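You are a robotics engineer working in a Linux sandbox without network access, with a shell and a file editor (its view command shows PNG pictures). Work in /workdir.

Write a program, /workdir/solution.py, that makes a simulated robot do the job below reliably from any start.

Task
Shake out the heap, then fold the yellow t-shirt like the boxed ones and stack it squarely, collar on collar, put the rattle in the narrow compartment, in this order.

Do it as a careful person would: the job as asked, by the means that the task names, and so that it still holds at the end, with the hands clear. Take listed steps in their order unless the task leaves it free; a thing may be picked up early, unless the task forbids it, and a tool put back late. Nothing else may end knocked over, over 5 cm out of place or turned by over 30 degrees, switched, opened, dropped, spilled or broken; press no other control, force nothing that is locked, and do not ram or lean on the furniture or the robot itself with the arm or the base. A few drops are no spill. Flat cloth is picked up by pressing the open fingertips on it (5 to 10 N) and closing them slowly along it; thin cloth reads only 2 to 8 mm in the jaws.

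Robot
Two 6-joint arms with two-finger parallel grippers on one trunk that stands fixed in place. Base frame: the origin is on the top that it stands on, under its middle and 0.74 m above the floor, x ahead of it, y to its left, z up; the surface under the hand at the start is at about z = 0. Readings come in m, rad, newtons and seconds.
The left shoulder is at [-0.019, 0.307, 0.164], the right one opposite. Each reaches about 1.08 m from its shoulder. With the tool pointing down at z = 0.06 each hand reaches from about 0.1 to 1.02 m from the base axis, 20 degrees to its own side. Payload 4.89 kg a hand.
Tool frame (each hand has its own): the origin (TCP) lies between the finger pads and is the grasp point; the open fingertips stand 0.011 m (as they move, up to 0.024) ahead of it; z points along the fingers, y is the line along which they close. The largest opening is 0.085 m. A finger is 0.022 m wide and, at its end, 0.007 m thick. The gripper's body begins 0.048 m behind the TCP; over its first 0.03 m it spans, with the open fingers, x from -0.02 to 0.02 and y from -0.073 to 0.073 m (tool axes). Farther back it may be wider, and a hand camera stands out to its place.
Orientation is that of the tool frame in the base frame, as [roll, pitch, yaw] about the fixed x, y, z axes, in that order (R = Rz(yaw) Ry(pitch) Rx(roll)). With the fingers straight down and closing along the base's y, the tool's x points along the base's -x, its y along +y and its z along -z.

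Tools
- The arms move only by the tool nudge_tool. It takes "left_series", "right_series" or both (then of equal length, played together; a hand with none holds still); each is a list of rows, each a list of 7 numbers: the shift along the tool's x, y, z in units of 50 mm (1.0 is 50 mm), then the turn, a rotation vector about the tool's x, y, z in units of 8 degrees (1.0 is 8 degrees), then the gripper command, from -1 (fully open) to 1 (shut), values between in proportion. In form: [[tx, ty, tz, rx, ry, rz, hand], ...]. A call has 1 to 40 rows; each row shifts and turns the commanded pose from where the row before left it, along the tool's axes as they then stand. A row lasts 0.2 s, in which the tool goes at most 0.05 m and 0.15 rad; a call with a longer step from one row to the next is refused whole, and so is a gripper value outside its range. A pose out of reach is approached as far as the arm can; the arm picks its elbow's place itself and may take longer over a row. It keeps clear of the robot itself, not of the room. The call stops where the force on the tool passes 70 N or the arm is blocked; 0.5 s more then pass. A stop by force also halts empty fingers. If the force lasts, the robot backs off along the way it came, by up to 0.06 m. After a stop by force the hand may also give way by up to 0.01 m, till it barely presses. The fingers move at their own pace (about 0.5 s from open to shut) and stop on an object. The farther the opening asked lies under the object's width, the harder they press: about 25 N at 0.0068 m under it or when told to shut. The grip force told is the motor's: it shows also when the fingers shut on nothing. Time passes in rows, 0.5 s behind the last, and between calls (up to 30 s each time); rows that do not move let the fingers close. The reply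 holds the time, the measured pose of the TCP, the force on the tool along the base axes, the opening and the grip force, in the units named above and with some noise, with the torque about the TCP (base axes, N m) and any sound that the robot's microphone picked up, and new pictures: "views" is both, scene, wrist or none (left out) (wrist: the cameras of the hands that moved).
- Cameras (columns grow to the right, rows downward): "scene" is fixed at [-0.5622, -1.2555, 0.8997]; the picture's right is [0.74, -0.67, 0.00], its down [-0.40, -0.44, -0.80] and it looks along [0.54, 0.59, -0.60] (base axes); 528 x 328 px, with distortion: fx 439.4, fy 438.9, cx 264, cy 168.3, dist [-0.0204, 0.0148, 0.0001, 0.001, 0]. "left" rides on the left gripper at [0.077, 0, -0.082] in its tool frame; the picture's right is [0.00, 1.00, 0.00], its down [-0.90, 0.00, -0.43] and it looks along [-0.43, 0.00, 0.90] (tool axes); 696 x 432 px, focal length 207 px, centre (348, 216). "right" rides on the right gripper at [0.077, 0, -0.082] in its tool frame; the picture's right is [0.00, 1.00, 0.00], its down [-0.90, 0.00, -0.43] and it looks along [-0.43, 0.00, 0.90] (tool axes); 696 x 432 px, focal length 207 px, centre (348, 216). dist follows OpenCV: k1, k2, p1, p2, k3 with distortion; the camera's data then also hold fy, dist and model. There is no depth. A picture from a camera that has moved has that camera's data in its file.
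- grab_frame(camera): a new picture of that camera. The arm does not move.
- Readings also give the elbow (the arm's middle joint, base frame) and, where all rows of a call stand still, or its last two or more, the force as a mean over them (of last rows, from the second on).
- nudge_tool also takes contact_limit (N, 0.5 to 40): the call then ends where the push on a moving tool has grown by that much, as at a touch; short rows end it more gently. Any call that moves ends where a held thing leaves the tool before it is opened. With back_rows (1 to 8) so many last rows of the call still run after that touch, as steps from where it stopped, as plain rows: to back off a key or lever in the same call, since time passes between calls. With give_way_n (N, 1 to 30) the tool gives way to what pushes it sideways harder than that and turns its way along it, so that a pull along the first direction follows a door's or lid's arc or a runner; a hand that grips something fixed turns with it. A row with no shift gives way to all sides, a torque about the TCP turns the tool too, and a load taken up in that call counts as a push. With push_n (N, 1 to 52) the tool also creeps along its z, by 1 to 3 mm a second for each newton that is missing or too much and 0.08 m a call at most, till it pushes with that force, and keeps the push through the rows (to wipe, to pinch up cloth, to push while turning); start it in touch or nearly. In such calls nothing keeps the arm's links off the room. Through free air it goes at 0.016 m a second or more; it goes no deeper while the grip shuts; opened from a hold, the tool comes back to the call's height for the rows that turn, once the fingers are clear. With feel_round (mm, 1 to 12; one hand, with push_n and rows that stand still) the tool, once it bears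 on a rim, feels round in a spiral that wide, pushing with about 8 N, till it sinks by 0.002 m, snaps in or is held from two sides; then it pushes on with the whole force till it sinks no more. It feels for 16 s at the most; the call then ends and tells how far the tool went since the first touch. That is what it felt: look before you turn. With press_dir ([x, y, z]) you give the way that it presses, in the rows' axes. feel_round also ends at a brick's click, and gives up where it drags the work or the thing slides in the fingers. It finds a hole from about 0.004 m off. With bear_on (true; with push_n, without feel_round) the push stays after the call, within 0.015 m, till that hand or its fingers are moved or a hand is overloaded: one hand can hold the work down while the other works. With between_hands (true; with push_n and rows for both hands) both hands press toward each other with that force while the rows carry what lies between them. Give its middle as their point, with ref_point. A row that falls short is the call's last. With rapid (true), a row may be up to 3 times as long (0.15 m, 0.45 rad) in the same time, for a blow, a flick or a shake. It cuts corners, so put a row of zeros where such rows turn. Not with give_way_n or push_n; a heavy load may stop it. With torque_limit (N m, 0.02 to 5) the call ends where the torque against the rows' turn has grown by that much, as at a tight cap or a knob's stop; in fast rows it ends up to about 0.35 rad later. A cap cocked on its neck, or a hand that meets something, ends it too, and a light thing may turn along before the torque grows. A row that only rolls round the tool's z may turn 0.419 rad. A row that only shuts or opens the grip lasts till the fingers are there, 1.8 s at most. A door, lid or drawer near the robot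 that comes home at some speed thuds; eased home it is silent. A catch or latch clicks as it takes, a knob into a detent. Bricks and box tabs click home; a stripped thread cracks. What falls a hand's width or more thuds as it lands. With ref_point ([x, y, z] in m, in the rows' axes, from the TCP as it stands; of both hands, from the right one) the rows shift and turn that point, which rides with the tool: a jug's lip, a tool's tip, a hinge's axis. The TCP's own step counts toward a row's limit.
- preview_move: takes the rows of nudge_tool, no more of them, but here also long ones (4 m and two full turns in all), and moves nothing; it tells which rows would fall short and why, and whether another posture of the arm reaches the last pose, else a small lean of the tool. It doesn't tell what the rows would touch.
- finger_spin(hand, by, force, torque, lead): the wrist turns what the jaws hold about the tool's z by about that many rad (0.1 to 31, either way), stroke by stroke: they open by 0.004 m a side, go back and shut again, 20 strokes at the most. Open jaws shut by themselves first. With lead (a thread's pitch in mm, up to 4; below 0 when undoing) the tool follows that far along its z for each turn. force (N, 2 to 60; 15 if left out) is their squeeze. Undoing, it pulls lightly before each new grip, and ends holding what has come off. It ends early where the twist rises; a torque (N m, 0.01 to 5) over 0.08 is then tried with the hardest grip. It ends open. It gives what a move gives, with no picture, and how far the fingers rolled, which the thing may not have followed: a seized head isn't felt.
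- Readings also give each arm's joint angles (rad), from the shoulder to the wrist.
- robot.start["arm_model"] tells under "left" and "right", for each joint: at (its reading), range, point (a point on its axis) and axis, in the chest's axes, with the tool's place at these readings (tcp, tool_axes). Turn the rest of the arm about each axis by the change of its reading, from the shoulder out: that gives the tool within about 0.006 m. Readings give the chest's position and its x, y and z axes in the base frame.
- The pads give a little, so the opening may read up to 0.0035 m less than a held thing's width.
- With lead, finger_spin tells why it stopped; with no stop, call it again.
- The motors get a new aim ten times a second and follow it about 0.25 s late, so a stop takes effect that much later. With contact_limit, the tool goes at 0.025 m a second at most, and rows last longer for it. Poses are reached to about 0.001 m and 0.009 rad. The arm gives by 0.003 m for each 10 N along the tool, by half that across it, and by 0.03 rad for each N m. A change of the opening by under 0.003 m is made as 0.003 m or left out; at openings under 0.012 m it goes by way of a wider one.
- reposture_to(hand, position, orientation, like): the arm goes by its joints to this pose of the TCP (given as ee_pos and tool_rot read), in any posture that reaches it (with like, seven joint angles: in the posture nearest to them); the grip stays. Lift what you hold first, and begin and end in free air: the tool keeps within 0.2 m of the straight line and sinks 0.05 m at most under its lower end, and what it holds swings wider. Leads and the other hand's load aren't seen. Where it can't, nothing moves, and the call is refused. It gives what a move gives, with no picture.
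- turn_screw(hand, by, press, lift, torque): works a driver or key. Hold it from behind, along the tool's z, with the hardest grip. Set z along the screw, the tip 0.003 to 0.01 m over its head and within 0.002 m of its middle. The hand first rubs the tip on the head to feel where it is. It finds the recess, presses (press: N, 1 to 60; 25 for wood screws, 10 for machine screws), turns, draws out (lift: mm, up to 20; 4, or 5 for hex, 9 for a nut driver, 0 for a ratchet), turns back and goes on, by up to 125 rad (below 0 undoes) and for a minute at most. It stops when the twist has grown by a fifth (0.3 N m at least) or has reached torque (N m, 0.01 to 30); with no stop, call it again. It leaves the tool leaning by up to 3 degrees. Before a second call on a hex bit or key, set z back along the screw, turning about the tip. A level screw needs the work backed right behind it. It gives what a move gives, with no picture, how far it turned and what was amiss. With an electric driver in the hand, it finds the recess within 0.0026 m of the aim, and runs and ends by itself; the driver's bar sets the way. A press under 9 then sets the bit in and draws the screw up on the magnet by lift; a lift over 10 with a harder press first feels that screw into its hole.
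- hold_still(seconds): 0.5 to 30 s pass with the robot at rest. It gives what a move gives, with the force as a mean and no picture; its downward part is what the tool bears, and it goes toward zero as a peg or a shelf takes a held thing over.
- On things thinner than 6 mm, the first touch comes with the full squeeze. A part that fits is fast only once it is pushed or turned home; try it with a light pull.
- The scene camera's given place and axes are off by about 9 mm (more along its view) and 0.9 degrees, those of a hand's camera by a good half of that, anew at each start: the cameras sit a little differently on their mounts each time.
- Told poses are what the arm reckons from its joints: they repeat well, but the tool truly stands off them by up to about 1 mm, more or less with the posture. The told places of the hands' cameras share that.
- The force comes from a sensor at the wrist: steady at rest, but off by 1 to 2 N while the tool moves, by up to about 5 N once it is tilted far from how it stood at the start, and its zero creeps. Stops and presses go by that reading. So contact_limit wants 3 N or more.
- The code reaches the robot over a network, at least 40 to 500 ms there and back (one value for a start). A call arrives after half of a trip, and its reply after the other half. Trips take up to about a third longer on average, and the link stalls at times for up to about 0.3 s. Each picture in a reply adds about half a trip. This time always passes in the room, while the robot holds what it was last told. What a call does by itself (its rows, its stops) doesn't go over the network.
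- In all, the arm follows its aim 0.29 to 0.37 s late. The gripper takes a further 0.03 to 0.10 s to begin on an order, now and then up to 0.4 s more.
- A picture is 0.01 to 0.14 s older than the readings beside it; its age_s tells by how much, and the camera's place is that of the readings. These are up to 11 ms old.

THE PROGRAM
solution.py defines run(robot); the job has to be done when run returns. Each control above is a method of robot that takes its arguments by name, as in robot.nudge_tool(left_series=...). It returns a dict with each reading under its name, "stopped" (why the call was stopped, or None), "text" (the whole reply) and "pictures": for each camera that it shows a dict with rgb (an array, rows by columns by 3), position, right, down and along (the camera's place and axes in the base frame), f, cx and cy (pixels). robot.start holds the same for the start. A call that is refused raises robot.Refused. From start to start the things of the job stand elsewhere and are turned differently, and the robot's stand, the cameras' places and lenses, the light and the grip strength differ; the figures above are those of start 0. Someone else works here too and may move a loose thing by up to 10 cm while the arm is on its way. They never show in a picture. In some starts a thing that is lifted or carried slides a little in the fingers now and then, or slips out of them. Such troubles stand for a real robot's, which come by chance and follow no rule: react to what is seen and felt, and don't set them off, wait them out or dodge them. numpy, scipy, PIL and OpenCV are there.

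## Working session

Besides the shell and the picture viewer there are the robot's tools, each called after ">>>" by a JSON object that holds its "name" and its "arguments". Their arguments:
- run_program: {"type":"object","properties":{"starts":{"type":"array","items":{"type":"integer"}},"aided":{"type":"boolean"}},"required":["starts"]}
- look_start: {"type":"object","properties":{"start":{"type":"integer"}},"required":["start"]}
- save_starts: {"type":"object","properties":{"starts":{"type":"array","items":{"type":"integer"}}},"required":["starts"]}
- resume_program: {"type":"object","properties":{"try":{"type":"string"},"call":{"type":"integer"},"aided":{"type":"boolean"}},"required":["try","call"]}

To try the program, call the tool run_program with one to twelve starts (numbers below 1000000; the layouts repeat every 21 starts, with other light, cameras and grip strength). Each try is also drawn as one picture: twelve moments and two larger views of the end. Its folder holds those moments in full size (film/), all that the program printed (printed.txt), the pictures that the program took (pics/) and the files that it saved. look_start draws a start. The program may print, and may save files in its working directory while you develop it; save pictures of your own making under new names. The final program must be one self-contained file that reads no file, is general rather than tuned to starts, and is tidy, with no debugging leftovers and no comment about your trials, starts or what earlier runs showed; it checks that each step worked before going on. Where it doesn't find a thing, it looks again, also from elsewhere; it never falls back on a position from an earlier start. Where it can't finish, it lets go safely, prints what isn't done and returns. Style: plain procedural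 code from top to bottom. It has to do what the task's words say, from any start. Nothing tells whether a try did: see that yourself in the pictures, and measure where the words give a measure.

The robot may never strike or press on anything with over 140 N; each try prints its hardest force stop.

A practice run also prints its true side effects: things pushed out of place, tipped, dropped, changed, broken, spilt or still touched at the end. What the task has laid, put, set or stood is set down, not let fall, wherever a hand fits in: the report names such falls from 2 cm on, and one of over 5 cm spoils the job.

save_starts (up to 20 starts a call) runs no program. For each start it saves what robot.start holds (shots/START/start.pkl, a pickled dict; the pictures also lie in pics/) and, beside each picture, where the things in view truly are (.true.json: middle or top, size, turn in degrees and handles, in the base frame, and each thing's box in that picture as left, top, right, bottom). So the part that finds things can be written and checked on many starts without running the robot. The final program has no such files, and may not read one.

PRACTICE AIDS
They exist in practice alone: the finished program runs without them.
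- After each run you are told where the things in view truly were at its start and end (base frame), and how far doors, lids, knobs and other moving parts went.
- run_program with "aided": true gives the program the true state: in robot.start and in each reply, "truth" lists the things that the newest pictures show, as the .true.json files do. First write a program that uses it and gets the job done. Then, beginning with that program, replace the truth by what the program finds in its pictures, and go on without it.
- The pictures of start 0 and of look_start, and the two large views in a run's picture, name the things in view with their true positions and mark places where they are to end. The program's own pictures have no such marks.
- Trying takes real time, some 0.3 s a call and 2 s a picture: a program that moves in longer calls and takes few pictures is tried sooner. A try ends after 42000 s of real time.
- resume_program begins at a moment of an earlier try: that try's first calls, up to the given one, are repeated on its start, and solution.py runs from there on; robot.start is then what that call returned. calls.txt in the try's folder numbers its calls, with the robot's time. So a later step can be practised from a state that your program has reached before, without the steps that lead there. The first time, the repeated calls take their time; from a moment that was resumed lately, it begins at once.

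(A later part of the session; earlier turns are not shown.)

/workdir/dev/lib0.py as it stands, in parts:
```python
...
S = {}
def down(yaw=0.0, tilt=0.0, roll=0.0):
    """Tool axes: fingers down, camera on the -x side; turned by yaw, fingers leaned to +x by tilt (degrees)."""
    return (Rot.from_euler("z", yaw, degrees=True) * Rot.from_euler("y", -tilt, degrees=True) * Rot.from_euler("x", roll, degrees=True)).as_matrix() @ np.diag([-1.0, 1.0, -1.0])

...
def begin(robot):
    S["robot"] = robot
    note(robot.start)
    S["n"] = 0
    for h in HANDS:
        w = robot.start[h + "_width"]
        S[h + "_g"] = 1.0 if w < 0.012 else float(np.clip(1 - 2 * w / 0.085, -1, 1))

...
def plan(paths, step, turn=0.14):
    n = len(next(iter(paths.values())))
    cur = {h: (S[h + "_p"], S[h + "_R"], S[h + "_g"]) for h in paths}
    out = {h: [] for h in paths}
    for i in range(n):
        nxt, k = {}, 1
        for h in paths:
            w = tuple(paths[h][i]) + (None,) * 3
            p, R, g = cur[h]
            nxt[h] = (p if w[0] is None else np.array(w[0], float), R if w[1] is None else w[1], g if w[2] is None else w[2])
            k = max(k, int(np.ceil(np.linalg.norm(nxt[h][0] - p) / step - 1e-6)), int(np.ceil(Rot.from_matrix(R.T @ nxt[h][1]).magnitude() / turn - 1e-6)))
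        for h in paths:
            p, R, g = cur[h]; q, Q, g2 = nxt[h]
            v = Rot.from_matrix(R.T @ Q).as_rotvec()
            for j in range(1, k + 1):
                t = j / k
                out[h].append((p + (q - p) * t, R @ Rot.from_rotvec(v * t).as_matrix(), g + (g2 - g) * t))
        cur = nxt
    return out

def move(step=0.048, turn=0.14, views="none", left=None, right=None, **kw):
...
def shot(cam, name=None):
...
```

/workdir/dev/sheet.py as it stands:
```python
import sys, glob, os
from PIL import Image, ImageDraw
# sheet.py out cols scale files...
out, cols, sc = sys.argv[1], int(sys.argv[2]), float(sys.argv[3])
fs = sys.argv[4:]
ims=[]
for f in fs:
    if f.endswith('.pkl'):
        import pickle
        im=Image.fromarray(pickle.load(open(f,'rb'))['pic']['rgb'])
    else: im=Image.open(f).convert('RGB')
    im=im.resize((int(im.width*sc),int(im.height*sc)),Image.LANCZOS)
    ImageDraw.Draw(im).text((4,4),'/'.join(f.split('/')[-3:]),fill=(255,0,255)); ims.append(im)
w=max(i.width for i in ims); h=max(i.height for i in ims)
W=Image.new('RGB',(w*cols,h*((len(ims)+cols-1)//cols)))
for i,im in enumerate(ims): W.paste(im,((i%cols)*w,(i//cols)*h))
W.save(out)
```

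View /workdir/v/a.png

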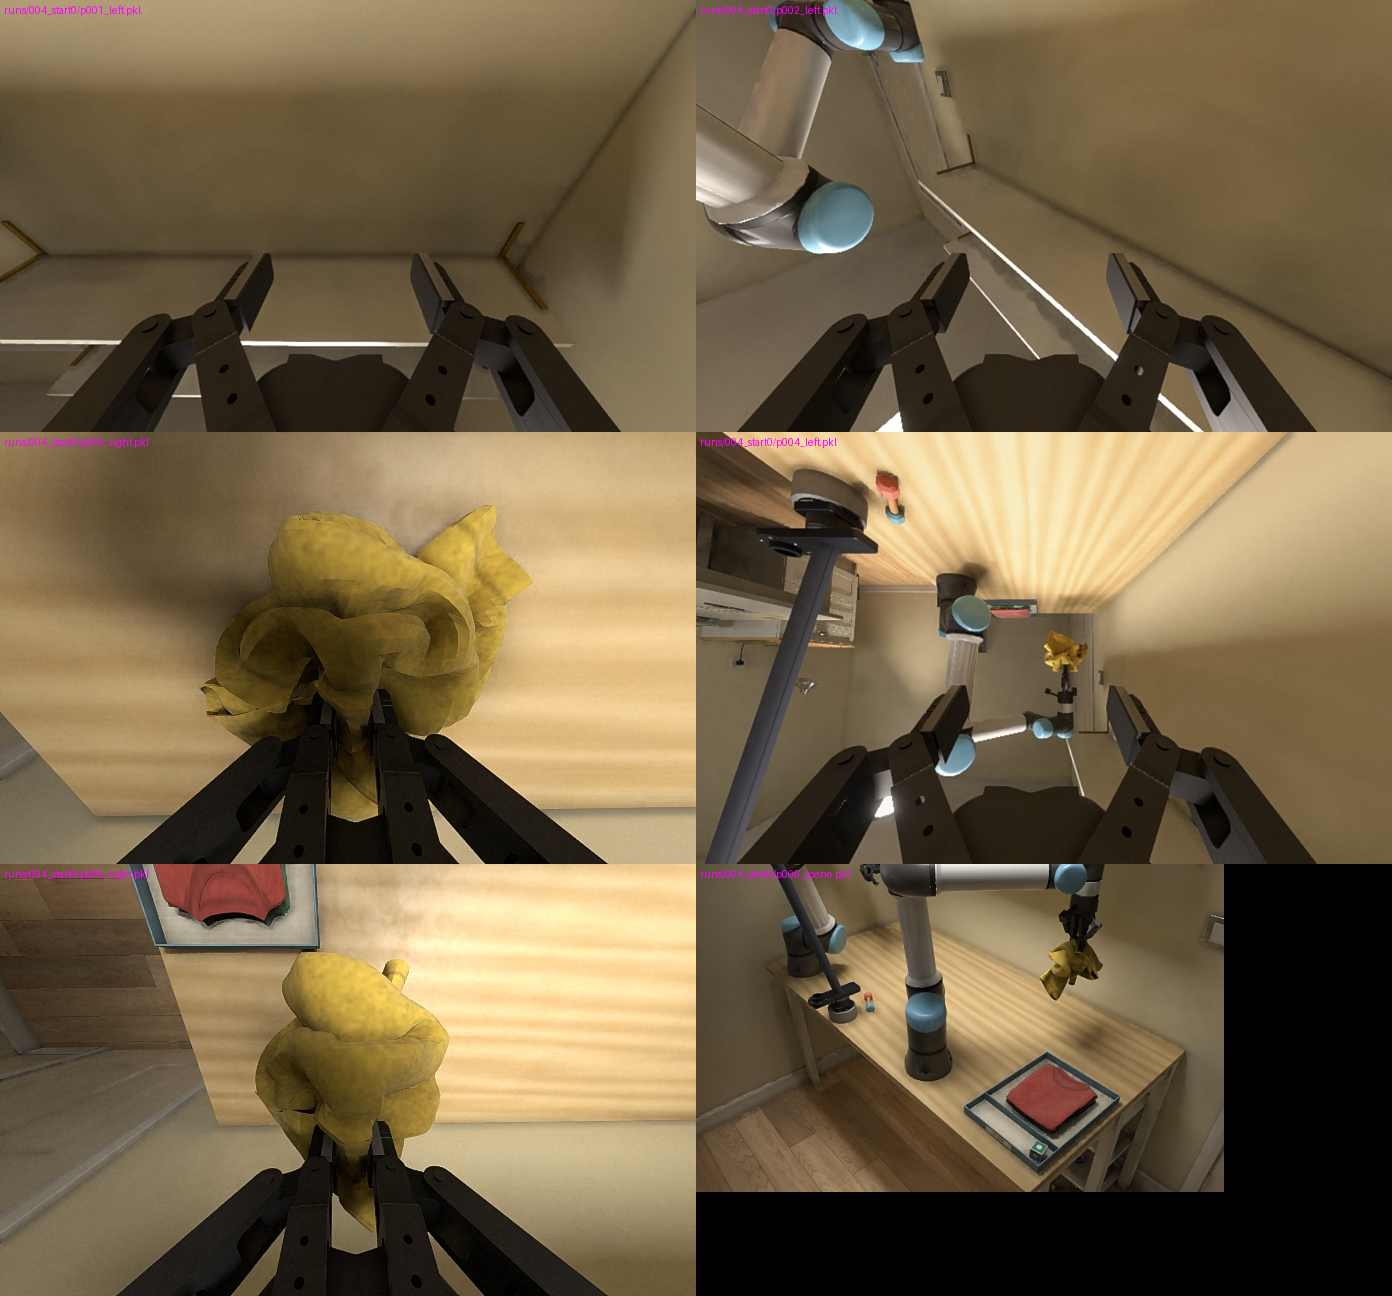

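```bash
cd /workdir; which gcc cc g++ clang tcc rustc go as ld node java gfortran; python3 -c "
import importlib.metadata as m
print([ (d.metadata['Name'],d.version) for d in m.distributions()])"; lscpu | egrep "Model name|Flags|MHz"; df -h /workdir | tail -1; cat > dev/geo.py <<'EOF'
import pickle, numpy as np
def load(f): return pickle.load(open(f,'rb'))['pic']
def ray(p,u,v): return p['along']+p['right']*(u-p['cx'])/p['f']+p['down']*(v-p['cy'])/p.get('fy',p['f'])
def hit(p,u,v,ax,val):
    d=ray(p,u,v); return p['position']+d*(val-p['position'][ax])/d[ax]
EOF
python3 -c "
import sys; sys.path.insert(0,'dev')
from geo import *
p=load('runs/003_start0/p002_left.pkl'); print('table far left corner',hit(p,497,272,2,0), hit(p,590,2,2,0))
p=load('runs/003_start0/p001_right.pkl'); print('table far right corner',hit(p,197,340,2,0))
p=load('runs/003_start0/p008_right.pkl'); print('near right',hit(p,268,74,2,0))
p=load('runs/004_start0/p001_left.pkl'); a=hit(p,348,254,0,0.745); print('shelf',a,hit(p,348,342,2,a[2]),hit(p,46,254,0,0.745),hit(p,502,256,0,0.745),hit(p,5,222,0,0.745))
p=load('runs/003_start0/p006_left.pkl'); print('pole foot',hit(p,300,158,2,0),hit(p,323,140,2,0.0), hit(p,272,140,2,0.09),hit(p,300,142,2,0.09))
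"
```

```text
[('opencv-python-headless', '4.12.0.88'), ('PyOpenGL', '3.1.10'), ('scipy', '1.16.1'), ('pillow', '12.3.0'), ('fsspec', '2024.12.0'), ('numpy', '2.3.5'), ('absl-py', '2.2.2'), ('glfw', '2.10.0'), ('mujoco', '3.10.0'), ('etils', '1.12.0'), ('typing_extensions', '4.15.0'), ('importlib_resources', '6.4.4'), ('zipp', '3.21.0')]
/dev/vda        252G  1.5G   80G   2% /
table far left corner [0.73440332 0.58822796 0.        ] [ 1.43607017e-01  5.65926443e-01 -5.55111512e-17]
table far right corner [ 0.74372572 -0.92652502  0.        ]
near right [-0.03879156 -0.9347289   0.        ]
shelf [0.745     0.1019642 0.6838622] [0.51545595 0.10222169 0.6838622 ] [ 0.745      -0.74659885  0.6875379 ] [0.745      0.53665004 0.6899455 ] [ 0.745      -0.75415191  0.5749022 ]
pole foot [0.04755585 0.0036475  0.        ] [ 2.47564916e-03  4.94265127e-02 -5.55111512e-17] [ 0.07696844 -0.01975418  0.09      ] [0.08100437 0.02533319 0.09      ]which: no gcc in (/usr/local/sbin:/usr/local/bin:/usr/sbin:/usr/bin:/sbin:/bin)
which: no cc in (/usr/local/sbin:/usr/local/bin:/usr/sbin:/usr/bin:/sbin:/bin)
which: no g++ in (/usr/local/sbin:/usr/local/bin:/usr/sbin:/usr/bin:/sbin:/bin)
which: no clang in (/usr/local/sbin:/usr/local/bin:/usr/sbin:/usr/bin:/sbin:/bin)
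which: no tcc in (/usr/local/sbin:/usr/local/bin:/usr/sbin:/usr/bin:/sbin:/bin)
which: no rustc in (/usr/local/sbin:/usr/local/bin:/usr/sbin:/usr/bin:/sbin:/bin)
which: no go in (/usr/local/sbin:/usr/local/bin:/usr/sbin:/usr/bin:/sbin:/bin)
which: no as in (/usr/local/sbin:/usr/local/bin:/usr/sbin:/usr/bin:/sbin:/bin)
which: no ld in (/usr/local/sbin:/usr/local/bin:/usr/sbin:/usr/bin:/sbin:/bin)
which: no node in (/usr/local/sbin:/usr/local/bin:/usr/sbin:/usr/bin:/sbin:/bin)
which: no java in (/usr/local/sbin:/usr/local/bin:/usr/sbin:/usr/bin:/sbin:/bin)
which: no gfortran in (/usr/local/sbin:/usr/local/bin:/usr/sbin:/usr/bin:/sbin:/bin)
bash: lscpu: command not found
```

```bash
cd /workdir; python3 - <<'EOF'
s=open('dev/lib0.py').read()
s=s.replace("""    n = len(next(iter(paths.values())))
    cur = {h: (S""","""    n = max(len(v) for v in paths.values())
    paths = {h: list(v) + [()] * (n - len(v)) for h, v in paths.items()}
    cur = {h: (S""")
s+='''
def tee():
    for t in S["last"].get("truth") or []:
        if t["name"].startswith("yellow"): return t
def tr():
    for t in S.get("truth") or []:
        if t["name"].startswith("yellow"): print("   TRUTH", {k: v for k, v in t.items() if k not in ("name", "box", "corners")})
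def G(w): return 1 - 2 * w / 0.085
'''
open('dev/lib0.py','w').write(s)
EOF
cat > dev/e3.py <<'EOF'
def run(robot):
    print("T0", time.time())
    begin(robot)
    t = tee(); c = np.array(t["centre"][:2]); n = np.array(t["neck"][:2]) - c
    a = np.arctan2(n[1], n[0]) - np.arctan2(-0.008, 0.101)
    Rz = np.array([[np.cos(a), -np.sin(a)], [np.sin(a), np.cos(a)]])
    v = {0.573: 0, 0.552: 1, 0.553: 2, 0.559: 3}[round(c[0], 3)]
    xy, z, yaw = [((0.497, -0.597), 0.021, -38), ((0.56, -0.66), 0.07, 80), ((0.675, -0.683), 0.021, -10), ((0.575, -0.757), 0.021, 75)][v]
    xy = c + Rz @ (np.array(xy) - [0.573, -0.659]); yaw += np.degrees(a)
    R = down(yaw)
    move(left=[((0.40, 0.32, 0.33), down(-90, 70))], right=[((*xy, 0.12), R, G(0.045))])
    shot("right")
    move(step=0.03, right=[((*xy, z + 0.02), R), ((*xy, z), R)])
    move(right=[((*xy, z + 0.0005 * i), R, G(0.045 * (1 - i / 4))) for i in range(1, 5)] + [((*xy, z + 0.003), R, 1), ((*xy, z + 0.02), R, 1), ((min(xy[0], 0.5), xy[1] + 0.05, 0.3), R), ((0.36, -0.45, 0.45), down(0)), ((0.33, -0.15, 0.62), down(0))])
    shot("left"); tr()
    P = np.array([0.33, -0.15, 0.62]); d = np.array([0, 0, 0.14])
    move(step=0.149, rapid=True, right=[(P - d,), (P - d,), (P,), (P,)] * 3)
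    shot("left"); shot("scene"); tr()
    move(right=[((0.42, -0.3, 0.42),), ((0.42, -0.1, 0.2),), ((0.42, 0.1, 0.05),), ((0.42, 0.1, 0.04), None, 0), ((0.42, 0.1, 0.035), None, -0.5), ((0.42, 0.1, 0.2), None, -1), ((0.40, -0.15, 0.33), down(0, -25))], left=[((0.40, 0.45, 0.3), down(0))])
    shot("right"); tr()
    t0 = time.time(); robot.hold_still(seconds=1); print(time.time() - t0)
    print("T1", time.time())
EOF
cat dev/lib0.py dev/e3.py > solution.py
```

```text
(no output)
```

>>> {"name": "run_program", "arguments": {"starts": [0,1,2,4], "aided": true}}

```text
start 0: the program ran to its end; ended at 30 s after 11 calls; force stops 0; side effects: pressed on wallx+ with the arm or base; picture: runs/005_start0/film.png
truly, at the start (base frame, m): yellow t-shirt middle [0.573, -0.659, 0.028], its own corners (two of the hem, then the upper outer ends) [[0.508, -0.649, 0.002], [0.547, -0.732, 0.002], [0.581, -0.755, 0.001], [0.519, -0.583, 0.001]], the middle of its top edge [0.674, -0.667, 0.002], 20% lying open; rattle middle [0.109, -0.004, 0.016], turned -118.0 degrees; narrow compartment top [0.045, -0.776, 0.004], turned -90.0 degrees
truly, at the end (base frame, m): yellow t-shirt middle [0.436, -0.112, 0.016], its own corners (two of the hem, then the upper outer ends) [[0.413, -0.097, 0.003], [0.439, -0.311, 0.002], [0.396, -0.253, 0.003], [0.418, 0.05, 0.013]], the middle of its top edge [0.44, -0.089, 0.002], 35% lying open; rattle middle [0.109, -0.004, 0.016], turned -118.0 degrees; narrow compartment top [0.045, -0.776, 0.004], turned -90.0 degrees
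.0852 F=[-3.2, 0.3, -0.3] r p=[ 0.494 -0.584  0.138] err=0.0220 w=0.0447 F=[0.4, 0.2, 0.4]
t: 4.6
left_ee_pos: [0.4006, 0.2601, 0.3229]
left_tool_rot: [-2.956, 1.093, 1.887]
left_force: [-3.2, 0.3, -0.3]
left_ft_torque: [-0.05, -0.05, 0.43]
left_width: 0.0852
left_finger_force: 0.0
left_joint angles: [-0.6, -0.41, 0.0, 2.117, 0.958, 0.665, -2.346]
left_elbow: [-0.076, 0.3189, 0.554]
right_ee_pos: [0.4936, -0.5843, 0.1376]
right_tool_rot: [3.14, -0.002, 2.548]
right_force: [0.4, 0.2, 0.4]
right_ft_torque: [-0.03, 0.05, -0.01]
right_width: 0.0447
right_finger_force: 0.0
right_joint angles: [-0.656, 0.03, 0.0, 2.103, 2.129, 1.569, -0.061]
right_elbow: [0.0739, -0.4221, 0.5888]
left joints allow a turn about the tool's z of: [0.698, -5.411]
right joints allow a turn about the tool's z of: [2.967, -2.967]
the left forearm leant on something, up to 424 N
chest position: [0.0, 0.0, 0.1641]
chest axes: [[1.0, 0.0, 0.0], [0.0, 1.0, 0.0], [0.0, 0.0, 1.0]]
hardest press of base, trunk or arm so far: 386 N
stops so far: 1
stopped in row 14 (left hand): the arm was blocked (forearm on something outside); the commanded pose is now the measured one
shot 1 right None real 1.8
move 5 rows t=7.0 real 32.0 stopped: None r p=[ 0.497 -0.596  0.025] err=0.0037 w=0.0459 F=[-1.1, 2.8, 12.0]
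move 25 rows t=14.1 real 206.3 stopped: None r p=[ 0.335 -0.15   0.618] err=0.0057 w=0.0033 F=[-0.4, -0.2, 0.3]
shot 2 left None real 9.6
   TRUTH {'centre': [0.356, -0.162, 0.393], 'top_z': 0.617, 'own_corners': [[0.395, -0.11, 0.346], [0.333, -0.227, 0.185], [0.324, -0.176, 0.185], [0.346, -0.134, 0.551]], 'lies_open': 0.13, 'neck': [0.4, -0.117, 0.381]}
move 12 rows t=18.5 real 88.3 stopped: None r p=[ 0.33  -0.15   0.619] err=0.0008 w=0.0033 F=[0.9, 0.5, -0.7]
shot 3 left None real 18.0
shot 4 scene None real 32.4
   TRUTH {'centre': [0.351, -0.151, 0.393], 'top_z': 0.619, 'own_corners': [[0.398, -0.107, 0.351], [0.326, -0.204, 0.183], [0.319, -0.147, 0.185], [0.342, -0.131, 0.554]], 'lies_open': 0.11, 'neck': [0.401, -0.111, 0.385]}
move 38 rows t=28.0 real 214.7 stopped: None l p=[0.4   0.449 0.3  ] err=0.0008 w=0.0852 F=[-0.2, 0.0, -0.4] r p=[ 0.399 -0.151  0.329] err=0.0015 w=0.0852 F=[-1.4, 1.2, -0.2]
shot 5 right None real 2.5
   TRUTH {'centre': [0.436, -0.112, 0.016], 'top_z': 0.043, 'own_corners': [[0.413, -0.097, 0.003], [0.439, -0.311, 0.002], [0.396, -0.253, 0.003], [0.418, 0.05, 0.013]], 'lies_open': 0.35, 'neck': [0.44, -0.089, 0.002]}
4.421064376831055
T1 1798640274.1874926

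start 1: the program ran to its end; ended at 41 s after 11 calls; force stops 0; side effects: none; picture: runs/005_start1/film.png
truly, at the start (base frame, m): yellow t-shirt middle [0.552, -0.71, 0.028], its own corners (two of the hem, then the upper outer ends) [[0.496, -0.676, 0.002], [0.5, -0.767, 0.002], [0.522, -0.802, 0.001], [0.532, -0.619, 0.001]], the middle of its top edge [0.642, -0.757, 0.002], 20% lying open; rattle middle [0.03, 0.112, 0.016], turned -144.0 degrees; narrow compartment top [0.007, -0.677, 0.004], turned -100.0 degrees; folded red t-shirt middle [0.177, -0.708, 0.035], turned -99.0 degrees
truly, at the end (base frame, m): yellow t-shirt middle [0.427, -0.075, 0.019], its own corners (two of the hem, then the upper outer ends) [[0.376, -0.015, 0.002], [0.356, -0.009, 0.051], [0.372, -0.221, 0.002], [0.412, -0.167, 0.001]], the middle of its top edge [0.489, -0.228, 0.002], 30% lying open; rattle middle [0.03, 0.112, 0.016], turned -144.0 degrees; narrow compartment top [0.007, -0.677, 0.004], turned -100.0 degrees
truly, parts that move: light switch rocker turns from -7 (shut) to 7 (open) degrees: 7 at the start, 7 to 7 on the way, 7 at the end
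0.0852 F=[0.1, -2.6, 0.6] r p=[ 0.536 -0.702  0.124] err=0.0064 w=0.0448 F=[0.0, 0.0, 0.6]
t: 4.7
left_ee_pos: [0.4007, 0.2994, 0.3292]
left_tool_rot: [-3.119, 1.194, 1.637]
left_force: [0.1, -2.6, 0.6]
left_ft_torque: [0.14, 0.04, 0.0]
left_width: 0.0852
left_finger_force: 0.0
left_joint angles: [-0.702, -0.284, 0.0, 2.035, 0.752, 0.745, -2.69]
left_elbow: [-0.0272, 0.3381, 0.5721]
right_ee_pos: [0.5363, -0.7023, 0.1241]
right_tool_rot: [3.133, 0.005, -2.166]
right_force: [0.0, 0.0, 0.6]
right_ft_torque: [0.0, 0.01, -0.01]
right_width: 0.0448
right_finger_force: 0.0
right_joint angles: [-0.78, 0.255, 0.0, 1.874, 2.121, 1.567, -1.758]
right_elbow: [0.141, -0.4908, 0.575]
left joints allow a turn about the tool's z of: [0.349, -5.76]
right joints allow a turn about the tool's z of: [4.712, -1.222]
the left forearm leant on something, up to 91 N
chest position: [0.0001, -0.0001, 0.164]
chest axes: [[1.0, 0.0, 0.0], [0.0, 1.0, 0.0], [0.0, 0.0, 1.0]]
hardest press of base, trunk or arm so far: 42 N
stops so far: 1
stopped in row 14 (left hand): the arm was blocked (forearm on something outside); the commanded pose is now the measured one
shot 1 right None real 1.9
move 3 rows t=6.8 real 29.2 stopped: None r p=[ 0.54  -0.706  0.07 ] err=0.0005 w=0.0448 F=[0.0, -0.2, 0.7]
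move 27 rows t=23.4 real 485.7 stopped: None r p=[ 0.329 -0.149  0.618] err=0.0025 w=0.0040 F=[-0.3, 0.0, -0.3]
shot 2 left None real 15.3
   TRUTH {'centre': [0.343, -0.16, 0.427], 'top_z': 0.615, 'own_corners': [[0.271, -0.137, 0.429], [0.274, -0.202, 0.49], [0.343, -0.243, 0.301], [0.307, -0.116, 0.262]], 'lies_open': 0.13, 'neck': [0.413, -0.188, 0.287]}
move 12 rows t=28.1 real 95.0 stopped: None r p=[ 0.331 -0.15   0.619] err=0.0010 w=0.0040 F=[-0.1, 0.1, -0.7]
shot 3 left None real 7.8
shot 4 scene None real 14.4
   TRUTH {'centre': [0.341, -0.149, 0.428], 'top_z': 0.617, 'own_corners': [[0.272, -0.132, 0.431], [0.276, -0.203, 0.491], [0.336, -0.217, 0.295], [0.313, -0.084, 0.265]], 'lies_open': 0.13, 'neck': [0.4, -0.161, 0.285]}
move 39 rows t=38.2 real 155.8 stopped: None l p=[0.4   0.449 0.3  ] err=0.0007 w=0.0852 F=[0.0, -0.6, 0.1] r p=[ 0.399 -0.151  0.331] err=0.0015 w=0.0852 F=[-0.2, 0.1, -0.2]
shot 5 right None real 2.8
   TRUTH {'centre': [0.427, -0.075, 0.019], 'top_z': 0.054, 'own_corners': [[0.376, -0.015, 0.002], [0.356, -0.009, 0.051], [0.372, -0.221, 0.002], [0.412, -0.167, 0.001]], 'lies_open': 0.3, 'neck': [0.489, -0.228, 0.002]}
5.534460544586182
T1 1798640479.0589087

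start 2: the program ran to its end; ended at 27 s after 11 calls; force stops 0; side effects: none; picture: runs/005_start2/film.png
truly, at the start (base frame, m): yellow t-shirt middle [0.553, -0.654, 0.028], its own corners (two of the hem, then the upper outer ends) [[0.49, -0.635, 0.002], [0.519, -0.723, 0.002], [0.549, -0.75, 0.001], [0.51, -0.571, 0.001]], the middle of its top edge [0.653, -0.674, 0.002], 20% lying open; rattle middle [0.047, 0.137, 0.016], turned -155.0 degrees; narrow compartment top [0.067, -0.681, 0.004], turned -91.0 degrees; folded red t-shirt middle [0.24, -0.688, 0.035], turned -91.0 degrees; folded green t-shirt middle [0.247, -0.688, 0.014], turned -92.0 degrees; keepsake box middle [0.205, -0.685, 0.015], turned -91.0 degrees
truly, at the end (base frame, m): yellow t-shirt middle [0.38, -0.034, 0.019], its own corners (two of the hem, then the upper outer ends) [[0.411, -0.246, 0.013], [0.372, -0.198, 0.001], [0.377, -0.063, 0.039], [0.452, -0.098, 0.024]], the middle of its top edge [0.425, 0.089, 0.01], 27% lying open; rattle middle [0.047, 0.137, 0.016], turned -155.0 degrees; narrow compartment top [0.067, -0.681, 0.004], turned -91.0 degrees
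T0 1798639655.4693153
move 14 rows t=3.5 real 8.2 stopped: None l p=[0.4  0.32 0.33] err=0.0007 w=0.0853 F=[1.2, -2.4, -0.5] r p=[ 0.651 -0.691  0.119] err=0.0013 w=0.0448 F=[-0.5, 0.1, -0.3]
shot 1 right None real 1.2
move 4 rows t=5.1 real 24.1 stopped: None r p=[ 0.652 -0.69   0.024] err=0.0027 w=0.0448 F=[-0.6, -0.4, 5.1]
move 27 rows t=12.3 real 219.3 stopped: None r p=[ 0.33  -0.148  0.618] err=0.0029 w=0.0044 F=[0.2, -0.3, -0.2]
shot 2 left None real 3.6
   TRUTH {'centre': [0.291, -0.133, 0.462], 'top_z': 0.634, 'own_corners': [[0.293, -0.111, 0.235], [0.264, -0.106, 0.278], [0.31, -0.178, 0.467], [0.333, -0.151, 0.391]], 'lies_open': 0.11, 'neck': [0.329, -0.149, 0.592]}
move 12 rows t=16.1 real 97.0 stopped: None r p=[ 0.33  -0.15   0.619] err=0.0007 w=0.0044 F=[-0.1, 0.0, -0.7]
shot 3 left None real 4.8
shot 4 scene None real 13.6
   TRUTH {'centre': [0.292, -0.143, 0.463], 'top_z': 0.636, 'own_corners': [[0.307, -0.143, 0.236], [0.272, -0.131, 0.277], [0.307, -0.181, 0.47], [0.33, -0.159, 0.392]], 'lies_open': 0.1, 'neck': [0.329, -0.151, 0.594]}
move 39 rows t=24.8 real 239.0 stopped: None l p=[0.401 0.45  0.3  ] err=0.0011 w=0.0853 F=[0.2, -0.3, -0.2] r p=[ 0.4   -0.15   0.332] err=0.0020 w=0.0853 F=[0.3, 0.2, 0.9]
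shot 5 right None real 2.1
   TRUTH {'centre': [0.38, -0.034, 0.019], 'top_z': 0.061, 'own_corners': [[0.411, -0.246, 0.013], [0.372, -0.198, 0.001], [0.377, -0.063, 0.039], [0.452, -0.098, 0.024]], 'lies_open': 0.27, 'neck': [0.425, 0.089, 0.01]}
6.618388891220093
T1 1798640275.004294

start 4: the program ran to its end; ended at 31 s after 11 calls; force stops 0; side effects: none; picture: runs/005_start4/film.png
truly, at the start (base frame, m): yellow t-shirt middle [0.559, -0.668, 0.028], its own corners (two of the hem, then the upper outer ends) [[0.5, -0.64, 0.002], [0.513, -0.731, 0.002], [0.54, -0.763, 0.001], [0.529, -0.58, 0.001]], the middle of its top edge [0.654, -0.704, 0.002], 20% lying open; rattle middle [0.108, -0.035, 0.016], turned -104.0 degrees; narrow compartment top [0.046, -0.728, 0.004], turned -101.0 degrees
truly, at the end (base frame, m): yellow t-shirt middle [0.452, -0.062, 0.02], its own corners (two of the hem, then the upper outer ends) [[0.432, -0.011, 0.002], [0.406, 0.043, 0.021], [0.423, 0.082, 0.017], [0.423, -0.18, 0.001]], the middle of its top edge [0.398, -0.136, 0.01], 29% lying open; rattle middle [0.108, -0.035, 0.016], turned -104.0 degrees; narrow compartment top [0.046, -0.728, 0.004], turned -101.0 degrees
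truly, parts that move: light switch rocker turns from -7 (shut) to 7 (open) degrees: 7 at the start, 7 to 7 on the way, 7 at the end
 w=0.0851 F=[-0.5, -2.7, 1.4] r p=[ 0.518 -0.722  0.141] err=0.0485 w=0.0452 F=[0.0, 0.1, 0.0]
t: 4.2
left_ee_pos: [0.4188, 0.2617, 0.3292]
left_tool_rot: [-2.953, 1.082, 1.936]
left_force: [-0.5, -2.7, 1.4]
left_ft_torque: [0.43, 0.11, 0.07]
left_width: 0.0851
left_finger_force: 0.1
left_joint angles: [-0.581, -0.396, 0.0, 2.101, 1.03, 0.632, -2.253]
left_elbow: [-0.0729, 0.3241, 0.5561]
right_ee_pos: [0.518, -0.7219, 0.1413]
right_tool_rot: [3.139, 0.002, -2.244]
right_force: [0.0, 0.1, 0.0]
right_ft_torque: [-0.02, -0.02, 0.0]
right_width: 0.0452
right_finger_force: 0.0
right_joint angles: [-0.831, 0.22, 0.0, 1.873, 2.091, 1.569, -1.728]
right_elbow: [0.128, -0.4841, 0.579]
left joints allow a turn about the tool's z of: [0.698, -5.236]
right joints allow a turn about the tool's z of: [4.712, -1.222]
the left forearm leant on something, up to 99 N
chest position: [-0.0001, 0.0001, 0.1641]
chest axes: [[1.0, 0.0, 0.0], [0.0, 1.0, 0.0], [0.0, 0.0, 1.0]]
hardest press of base, trunk or arm so far: 72 N
stops so far: 1
stopped in row 14 (left hand): the arm was blocked (forearm on something outside); the commanded pose is now the measured one
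shot 1 right None real 1.8
move 5 rows t=7.3 real 66.7 stopped: None r p=[ 0.533 -0.763  0.026] err=0.0046 w=0.0455 F=[-1.2, 0.9, 9.7]
move 28 rows t=15.2 real 198.8 stopped: None r p=[ 0.328 -0.15   0.614] err=0.0059 w=0.0036 F=[0.1, -0.1, -0.7]
shot 2 left None real 8.2
   TRUTH {'centre': [0.356, -0.162, 0.432], 'top_z': 0.616, 'own_corners': [[0.304, -0.122, 0.415], [0.307, -0.162, 0.556], [0.34, -0.15, 0.588], [0.347, -0.136, 0.176]], 'lies_open': 0.11, 'neck': [0.31, -0.221, 0.372]}
move 12 rows t=19.5 real 111.0 stopped: None r p=[ 0.33  -0.15   0.621] err=0.0009 w=0.0036 F=[0.2, 0.0, -0.8]
shot 3 left None real 11.2
shot 4 scene None real 12.3
   TRUTH {'centre': [0.355, -0.151, 0.429], 'top_z': 0.617, 'own_corners': [[0.294, -0.104, 0.425], [0.308, -0.153, 0.553], [0.343, -0.15, 0.593], [0.353, -0.103, 0.175]], 'lies_open': 0.11, 'neck': [0.309, -0.176, 0.366]}
move 37 rows t=28.7 real 175.4 stopped: None l p=[0.401 0.45  0.3  ] err=0.0007 w=0.0851 F=[0.1, -0.5, 0.0] r p=[ 0.4  -0.15  0.33] err=0.0003 w=0.0851 F=[0.3, -0.2, 0.1]
shot 5 right None real 2.7
   TRUTH {'centre': [0.452, -0.062, 0.02], 'top_z': 0.065, 'own_corners': [[0.432, -0.011, 0.002], [0.406, 0.043, 0.021], [0.423, 0.082, 0.017], [0.423, -0.18, 0.001]], 'lies_open': 0.29, 'neck': [0.398, -0.136, 0.01]}
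7.381025075912476
T1 1798640261.8007848
```

```bash
cd /workdir; grep -h T0 runs/005_*/printed.txt; python3 dev/sheet.py v/a.png 2 1 runs/005_start0/p00[35]*.pkl runs/005_start1/p00[35]*.pkl runs/005_start2/p00[35]*.pkl runs/005_start4/p00[35]*.pkl
```

```text
T0 1798639652.8960075
T0 1798639652.8049695
T0 1798639655.4693153
T0 1798639653.4956357
```

View /workdir/v/a.png

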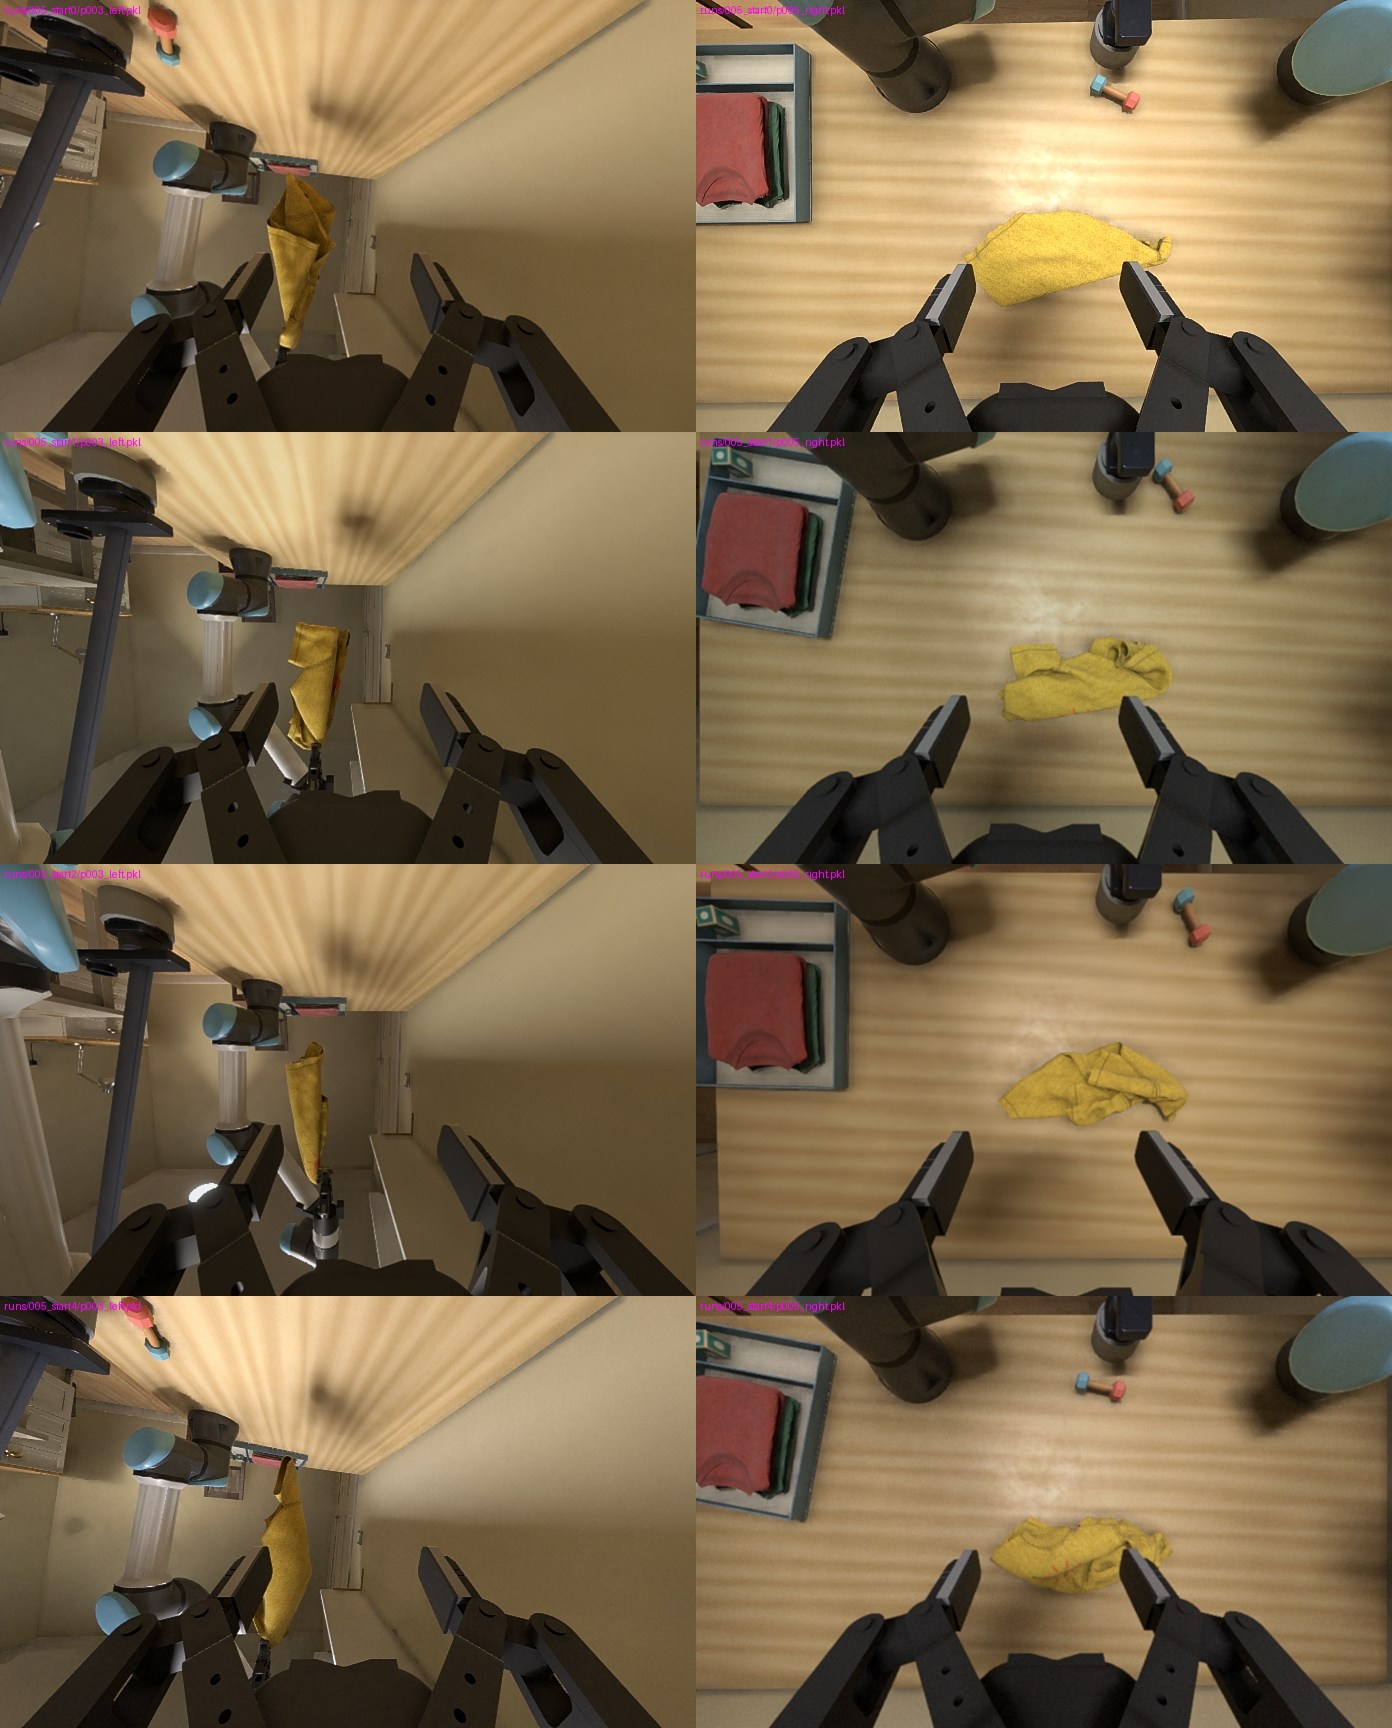

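View /workdir/runs/005_start0/film.png

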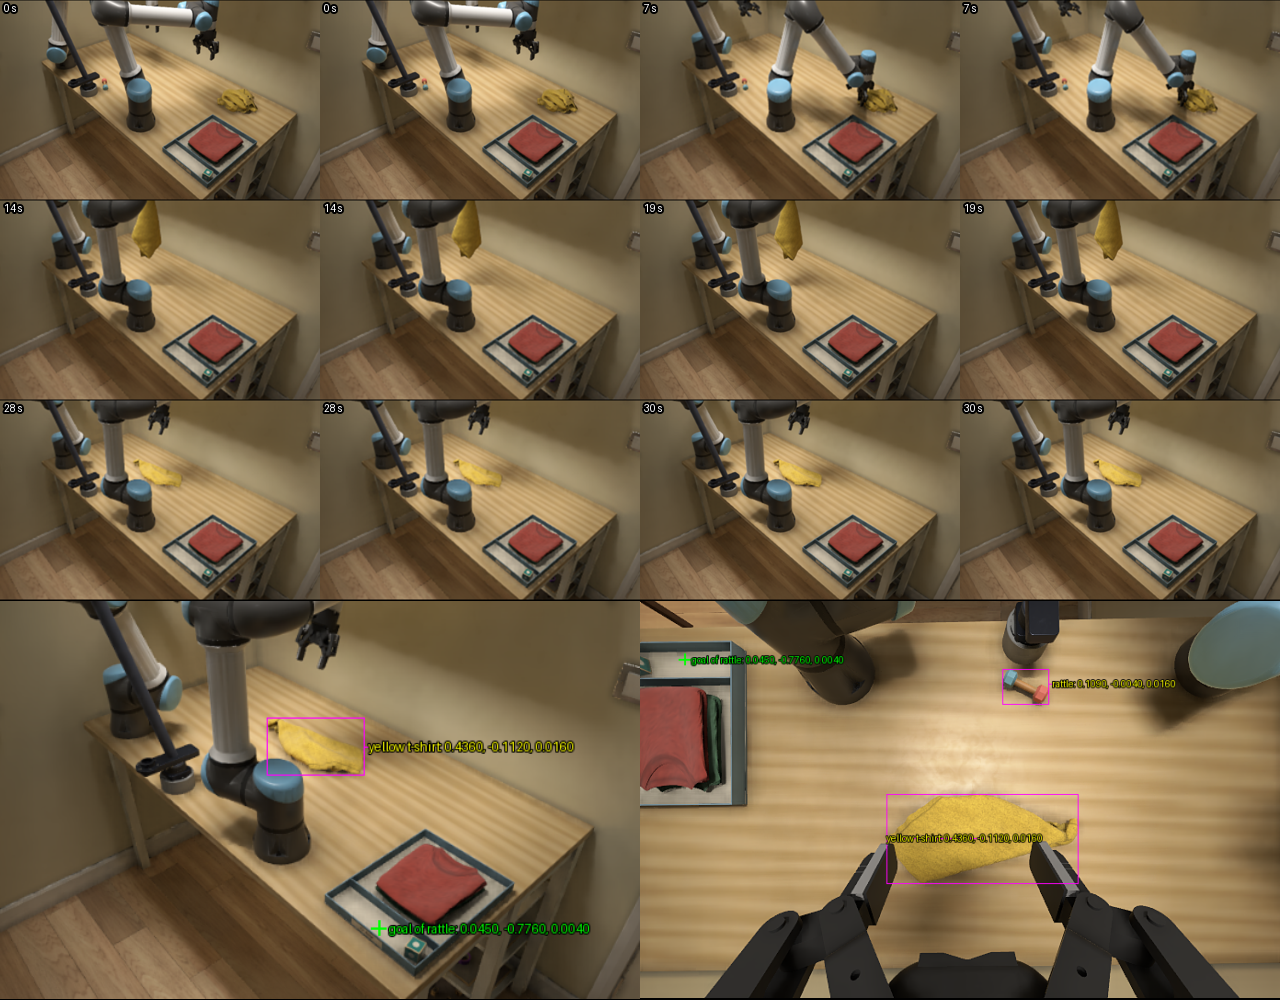

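```bash
cd /workdir; cat > dev/kin.py <<'EOF'
import numpy as np, pickle
from scipy.spatial.transform import Rotation as Rot
J=[0,1,3,4,5,6]
def fk(m,q,chest=np.array([0,0,0.164])):
    R=np.eye(3); t=np.zeros(3); P=[]; A=[]
    for j in J:
        p=R@np.array(m['point'][j])+t; a=R@np.array(m['axis'][j]); a/=np.linalg.norm(a)
        P.append(p+chest); A.append(a)
        Q=Rot.from_rotvec(a*(q[j]-m['at'][j])).as_matrix()
        R=Q@R; t=Q@(t-p)+p
    return np.array(P),np.array(A),R@np.array(m['tcp'])+t+chest,R@np.array(m['tool_axes']).T
def ik(m,q,p,R,it=30):
    q=np.array(q,float)
    for _ in range(it):
        P,A,t,T=fk(m,q)
        e=np.r_[p-t,Rot.from_matrix(R@T.T).as_rotvec()]
        if np.abs(e).max()<1e-4: break
        Jm=np.vstack([np.cross(A,t-P).T,A.T])
        d=Jm.T@np.linalg.solve(Jm@Jm.T+1e-5*np.eye(6),e)
        q[J]+=d*min(1,0.4/np.abs(d).max())
    return q,np.abs(e).max()
EOF
python3 - <<'EOF'
import sys; sys.path.insert(0,'/workdir/dev')
from kin import *
np.set_printoptions(precision=3,suppress=True)
for s,q in ((0,[-0.6, -0.41, 0.0, 2.117, 0.958, 0.665, -2.346]),(1,[-0.702, -0.284, 0.0, 2.035, 0.752, 0.745, -2.69]),(4,[-0.581, -0.396, 0.0, 2.101, 1.03, 0.632, -2.253]),(0,[-0.522, -0.372, 0.0, 2.0, 0.916, 0.721, -2.424])):
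    m=pickle.load(open(f'/workdir/shots/{s}/start.pkl','rb'))['arm_model']['left']
    P,A,t,T=fk(m,q); print(P[2:],A[3],t)
from geo import *
for s in range(20):
    d=pickle.load(open(f'/workdir/shots/{s}/start.pkl','rb'))
    o=[]
    for h in ('left','right'):
        p=d['pictures'][h]; R=Rot.from_euler('xyz',d[h+'_tool_rot']).as_matrix()
        o+= [R.T@(p['position']-d[h+'_ee_pos']), R.T@p['along'], round(p['f'])]
    print(s,*o, d['pictures']['scene']['model'], d['pictures']['left'].get('dist'), d['pictures']['left']['rgb'].shape, d['arm_model']['left']['point'][0])
EOF
```

```text
[[-0.076  0.319  0.554]
 [ 0.245  0.538  0.501]
 [ 0.316  0.433  0.501]
 [ 0.387  0.386  0.387]] [ 0.565 -0.825  0.   ] [0.4   0.26  0.323]
[[-0.026  0.338  0.572]
 [ 0.268  0.587  0.502]
 [ 0.35   0.49   0.502]
 [ 0.395  0.432  0.381]] [ 0.646 -0.764 -0.   ] [0.401 0.3   0.329]
[[-0.073  0.324  0.556]
 [ 0.251  0.537  0.504]
 [ 0.321  0.431  0.504]
 [ 0.4    0.386  0.395]] [ 0.549 -0.836 -0.   ] [0.419 0.262 0.33 ]
[[-0.07   0.337  0.56 ]
 [ 0.269  0.532  0.538]
 [ 0.332  0.422  0.538]
 [ 0.398  0.373  0.422]] [ 0.499 -0.867 -0.   ] [0.398 0.25  0.351]
0 [ 0.077  0.001 -0.082] [-0.43  -0.003  0.903] 207 [ 0.076 -0.    -0.079] [-0.431 -0.002  0.903] 207 radial None (432, 696, 3) [0.06, 0.42, 0.0]
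1 [ 0.076 -0.    -0.082] [-0.43   0.     0.903] 207 [ 0.077 -0.001 -0.08 ] [-0.43   0.001  0.903] 207 radial None (432, 696, 3) [0.06, 0.42, 0.0]
2 [ 0.078 -0.001 -0.082] [-0.431 -0.001  0.902] 207 [ 0.078  0.    -0.08 ] [-0.431 -0.001  0.902] 207 radial None (432, 696, 3) [0.06, 0.42, 0.0]
3 [ 0.076  0.001 -0.082] [-0.431  0.     0.902] 207 [ 0.074 -0.    -0.075] [-0.429 -0.     0.903] 207 radial None (432, 696, 3) [0.06, 0.42, 0.0]
4 [ 0.077  0.001 -0.082] [-0.431 -0.001  0.903] 207 [ 0.076 -0.    -0.08 ] [-0.43   0.     0.903] 207 radial None (432, 696, 3) [0.06, 0.42, 0.0]
5 [ 0.077  0.001 -0.082] [-0.431 -0.     0.903] 207 [ 0.076 -0.    -0.079] [-0.431  0.     0.902] 207 radial None (432, 696, 3) [0.06, 0.42, 0.0]
6 [ 0.076 -0.001 -0.082] [-0.431  0.001  0.902] 207 [ 0.078 -0.    -0.08 ] [-0.431  0.001  0.902] 207 radial None (432, 696, 3) [0.06, 0.42, 0.0]
7 [ 0.077 -0.001 -0.082] [-0.431 -0.     0.902] 207 [ 0.078  0.    -0.079] [-0.431 -0.     0.902] 207 radial None (432, 696, 3) [0.06, 0.42, 0.0]
8 [ 0.077 -0.001 -0.082] [-0.43   0.001  0.903] 207 [ 0.078  0.    -0.08 ] [-0.429  0.     0.903] 207 radial None (432, 696, 3) [0.06, 0.42, 0.0]
9 [ 0.077  0.    -0.082] [-0.432 -0.001  0.902] 207 [ 0.076 -0.001 -0.08 ] [-0.432 -0.001  0.902] 207 radial None (432, 696, 3) [0.06, 0.42, 0.0]
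10 [ 0.077 -0.001 -0.082] [-0.429 -0.002  0.903] 207 [ 0.078 -0.    -0.08 ] [-0.429 -0.     0.903] 207 radial None (432, 696, 3) [0.06, 0.42, 0.0]
11 [ 0.077  0.001 -0.082] [-0.431 -0.002  0.902] 207 [ 0.077  0.001 -0.079] [-0.431 -0.001  0.902] 207 radial None (432, 696, 3) [0.06, 0.42, 0.0]
12 [ 0.077 -0.    -0.082] [-0.429 -0.     0.903] 207 [ 0.078 -0.    -0.08 ] [-0.428 -0.001  0.904] 207 radial None (432, 696, 3) [0.06, 0.42, 0.0]
13 [ 0.077  0.001 -0.082] [-0.43  -0.001  0.903] 207 [ 0.076 -0.    -0.079] [-0.431 -0.     0.903] 207 radial None (432, 696, 3) [0.06, 0.42, 0.0]
14 [ 0.078 -0.    -0.082] [-0.431 -0.002  0.902] 207 [ 0.076  0.001 -0.08 ] [-0.43  -0.001  0.903] 207 radial None (432, 696, 3) [0.06, 0.42, 0.0]
15 [ 0.078 -0.    -0.082] [-0.43   0.     0.903] 207 [ 0.077  0.001 -0.079] [-0.43  -0.001  0.903] 207 radial None (432, 696, 3) [0.06, 0.42, 0.0]
16 [ 0.077 -0.001 -0.082] [-0.432 -0.     0.902] 207 [ 0.077  0.    -0.08 ] [-0.433  0.001  0.902] 207 radial None (432, 696, 3) [0.06, 0.42, 0.0]
17 [ 0.076  0.    -0.082] [-0.431 -0.     0.902] 207 [ 0.077 -0.001 -0.08 ] [-0.431 -0.001  0.902] 207 radial None (432, 696, 3) [0.06, 0.42, 0.0]
18 [ 0.077 -0.001 -0.082] [-0.43  -0.001  0.903] 207 [ 0.078  0.    -0.079] [-0.43   0.     0.903] 207 radial None (432, 696, 3) [0.06, 0.42, 0.0]
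19 [ 0.076 -0.    -0.082] [-0.429 -0.001  0.903] 207 [ 0.078 -0.    -0.08 ] [-0.428  0.     0.904] 207 radial None (432, 696, 3) [0.06, 0.42, 0.0]
```

```bash
cd /workdir; python3 - <<'EOF'
import pickle, numpy as np, cv2
from PIL import Image, ImageDraw
ims=[]
for s in range(20):
    p=pickle.load(open(f'shots/{s}/start.pkl','rb'))['pictures']['right']
    a=cv2.GaussianBlur(p['rgb'].astype(np.float32),(0,0),0.8)+6
    f=np.log(a[...,1]/a[...,2])-1.0*np.log(a[...,0]/a[...,1])
    g=cv2.applyColorMap(np.clip((f+0.2)*180,0,255).astype(np.uint8),cv2.COLORMAP_TURBO)[...,::-1]
    ims.append(cv2.resize(np.ascontiguousarray(g[:330,:520]),None,fx=0.75,fy=0.75))
W=np.vstack([np.hstack(ims[i*4:i*4+4]) for i in range(5)])
Image.fromarray(W).save('v/a.png')
EOF
```

```text
(no output)
```

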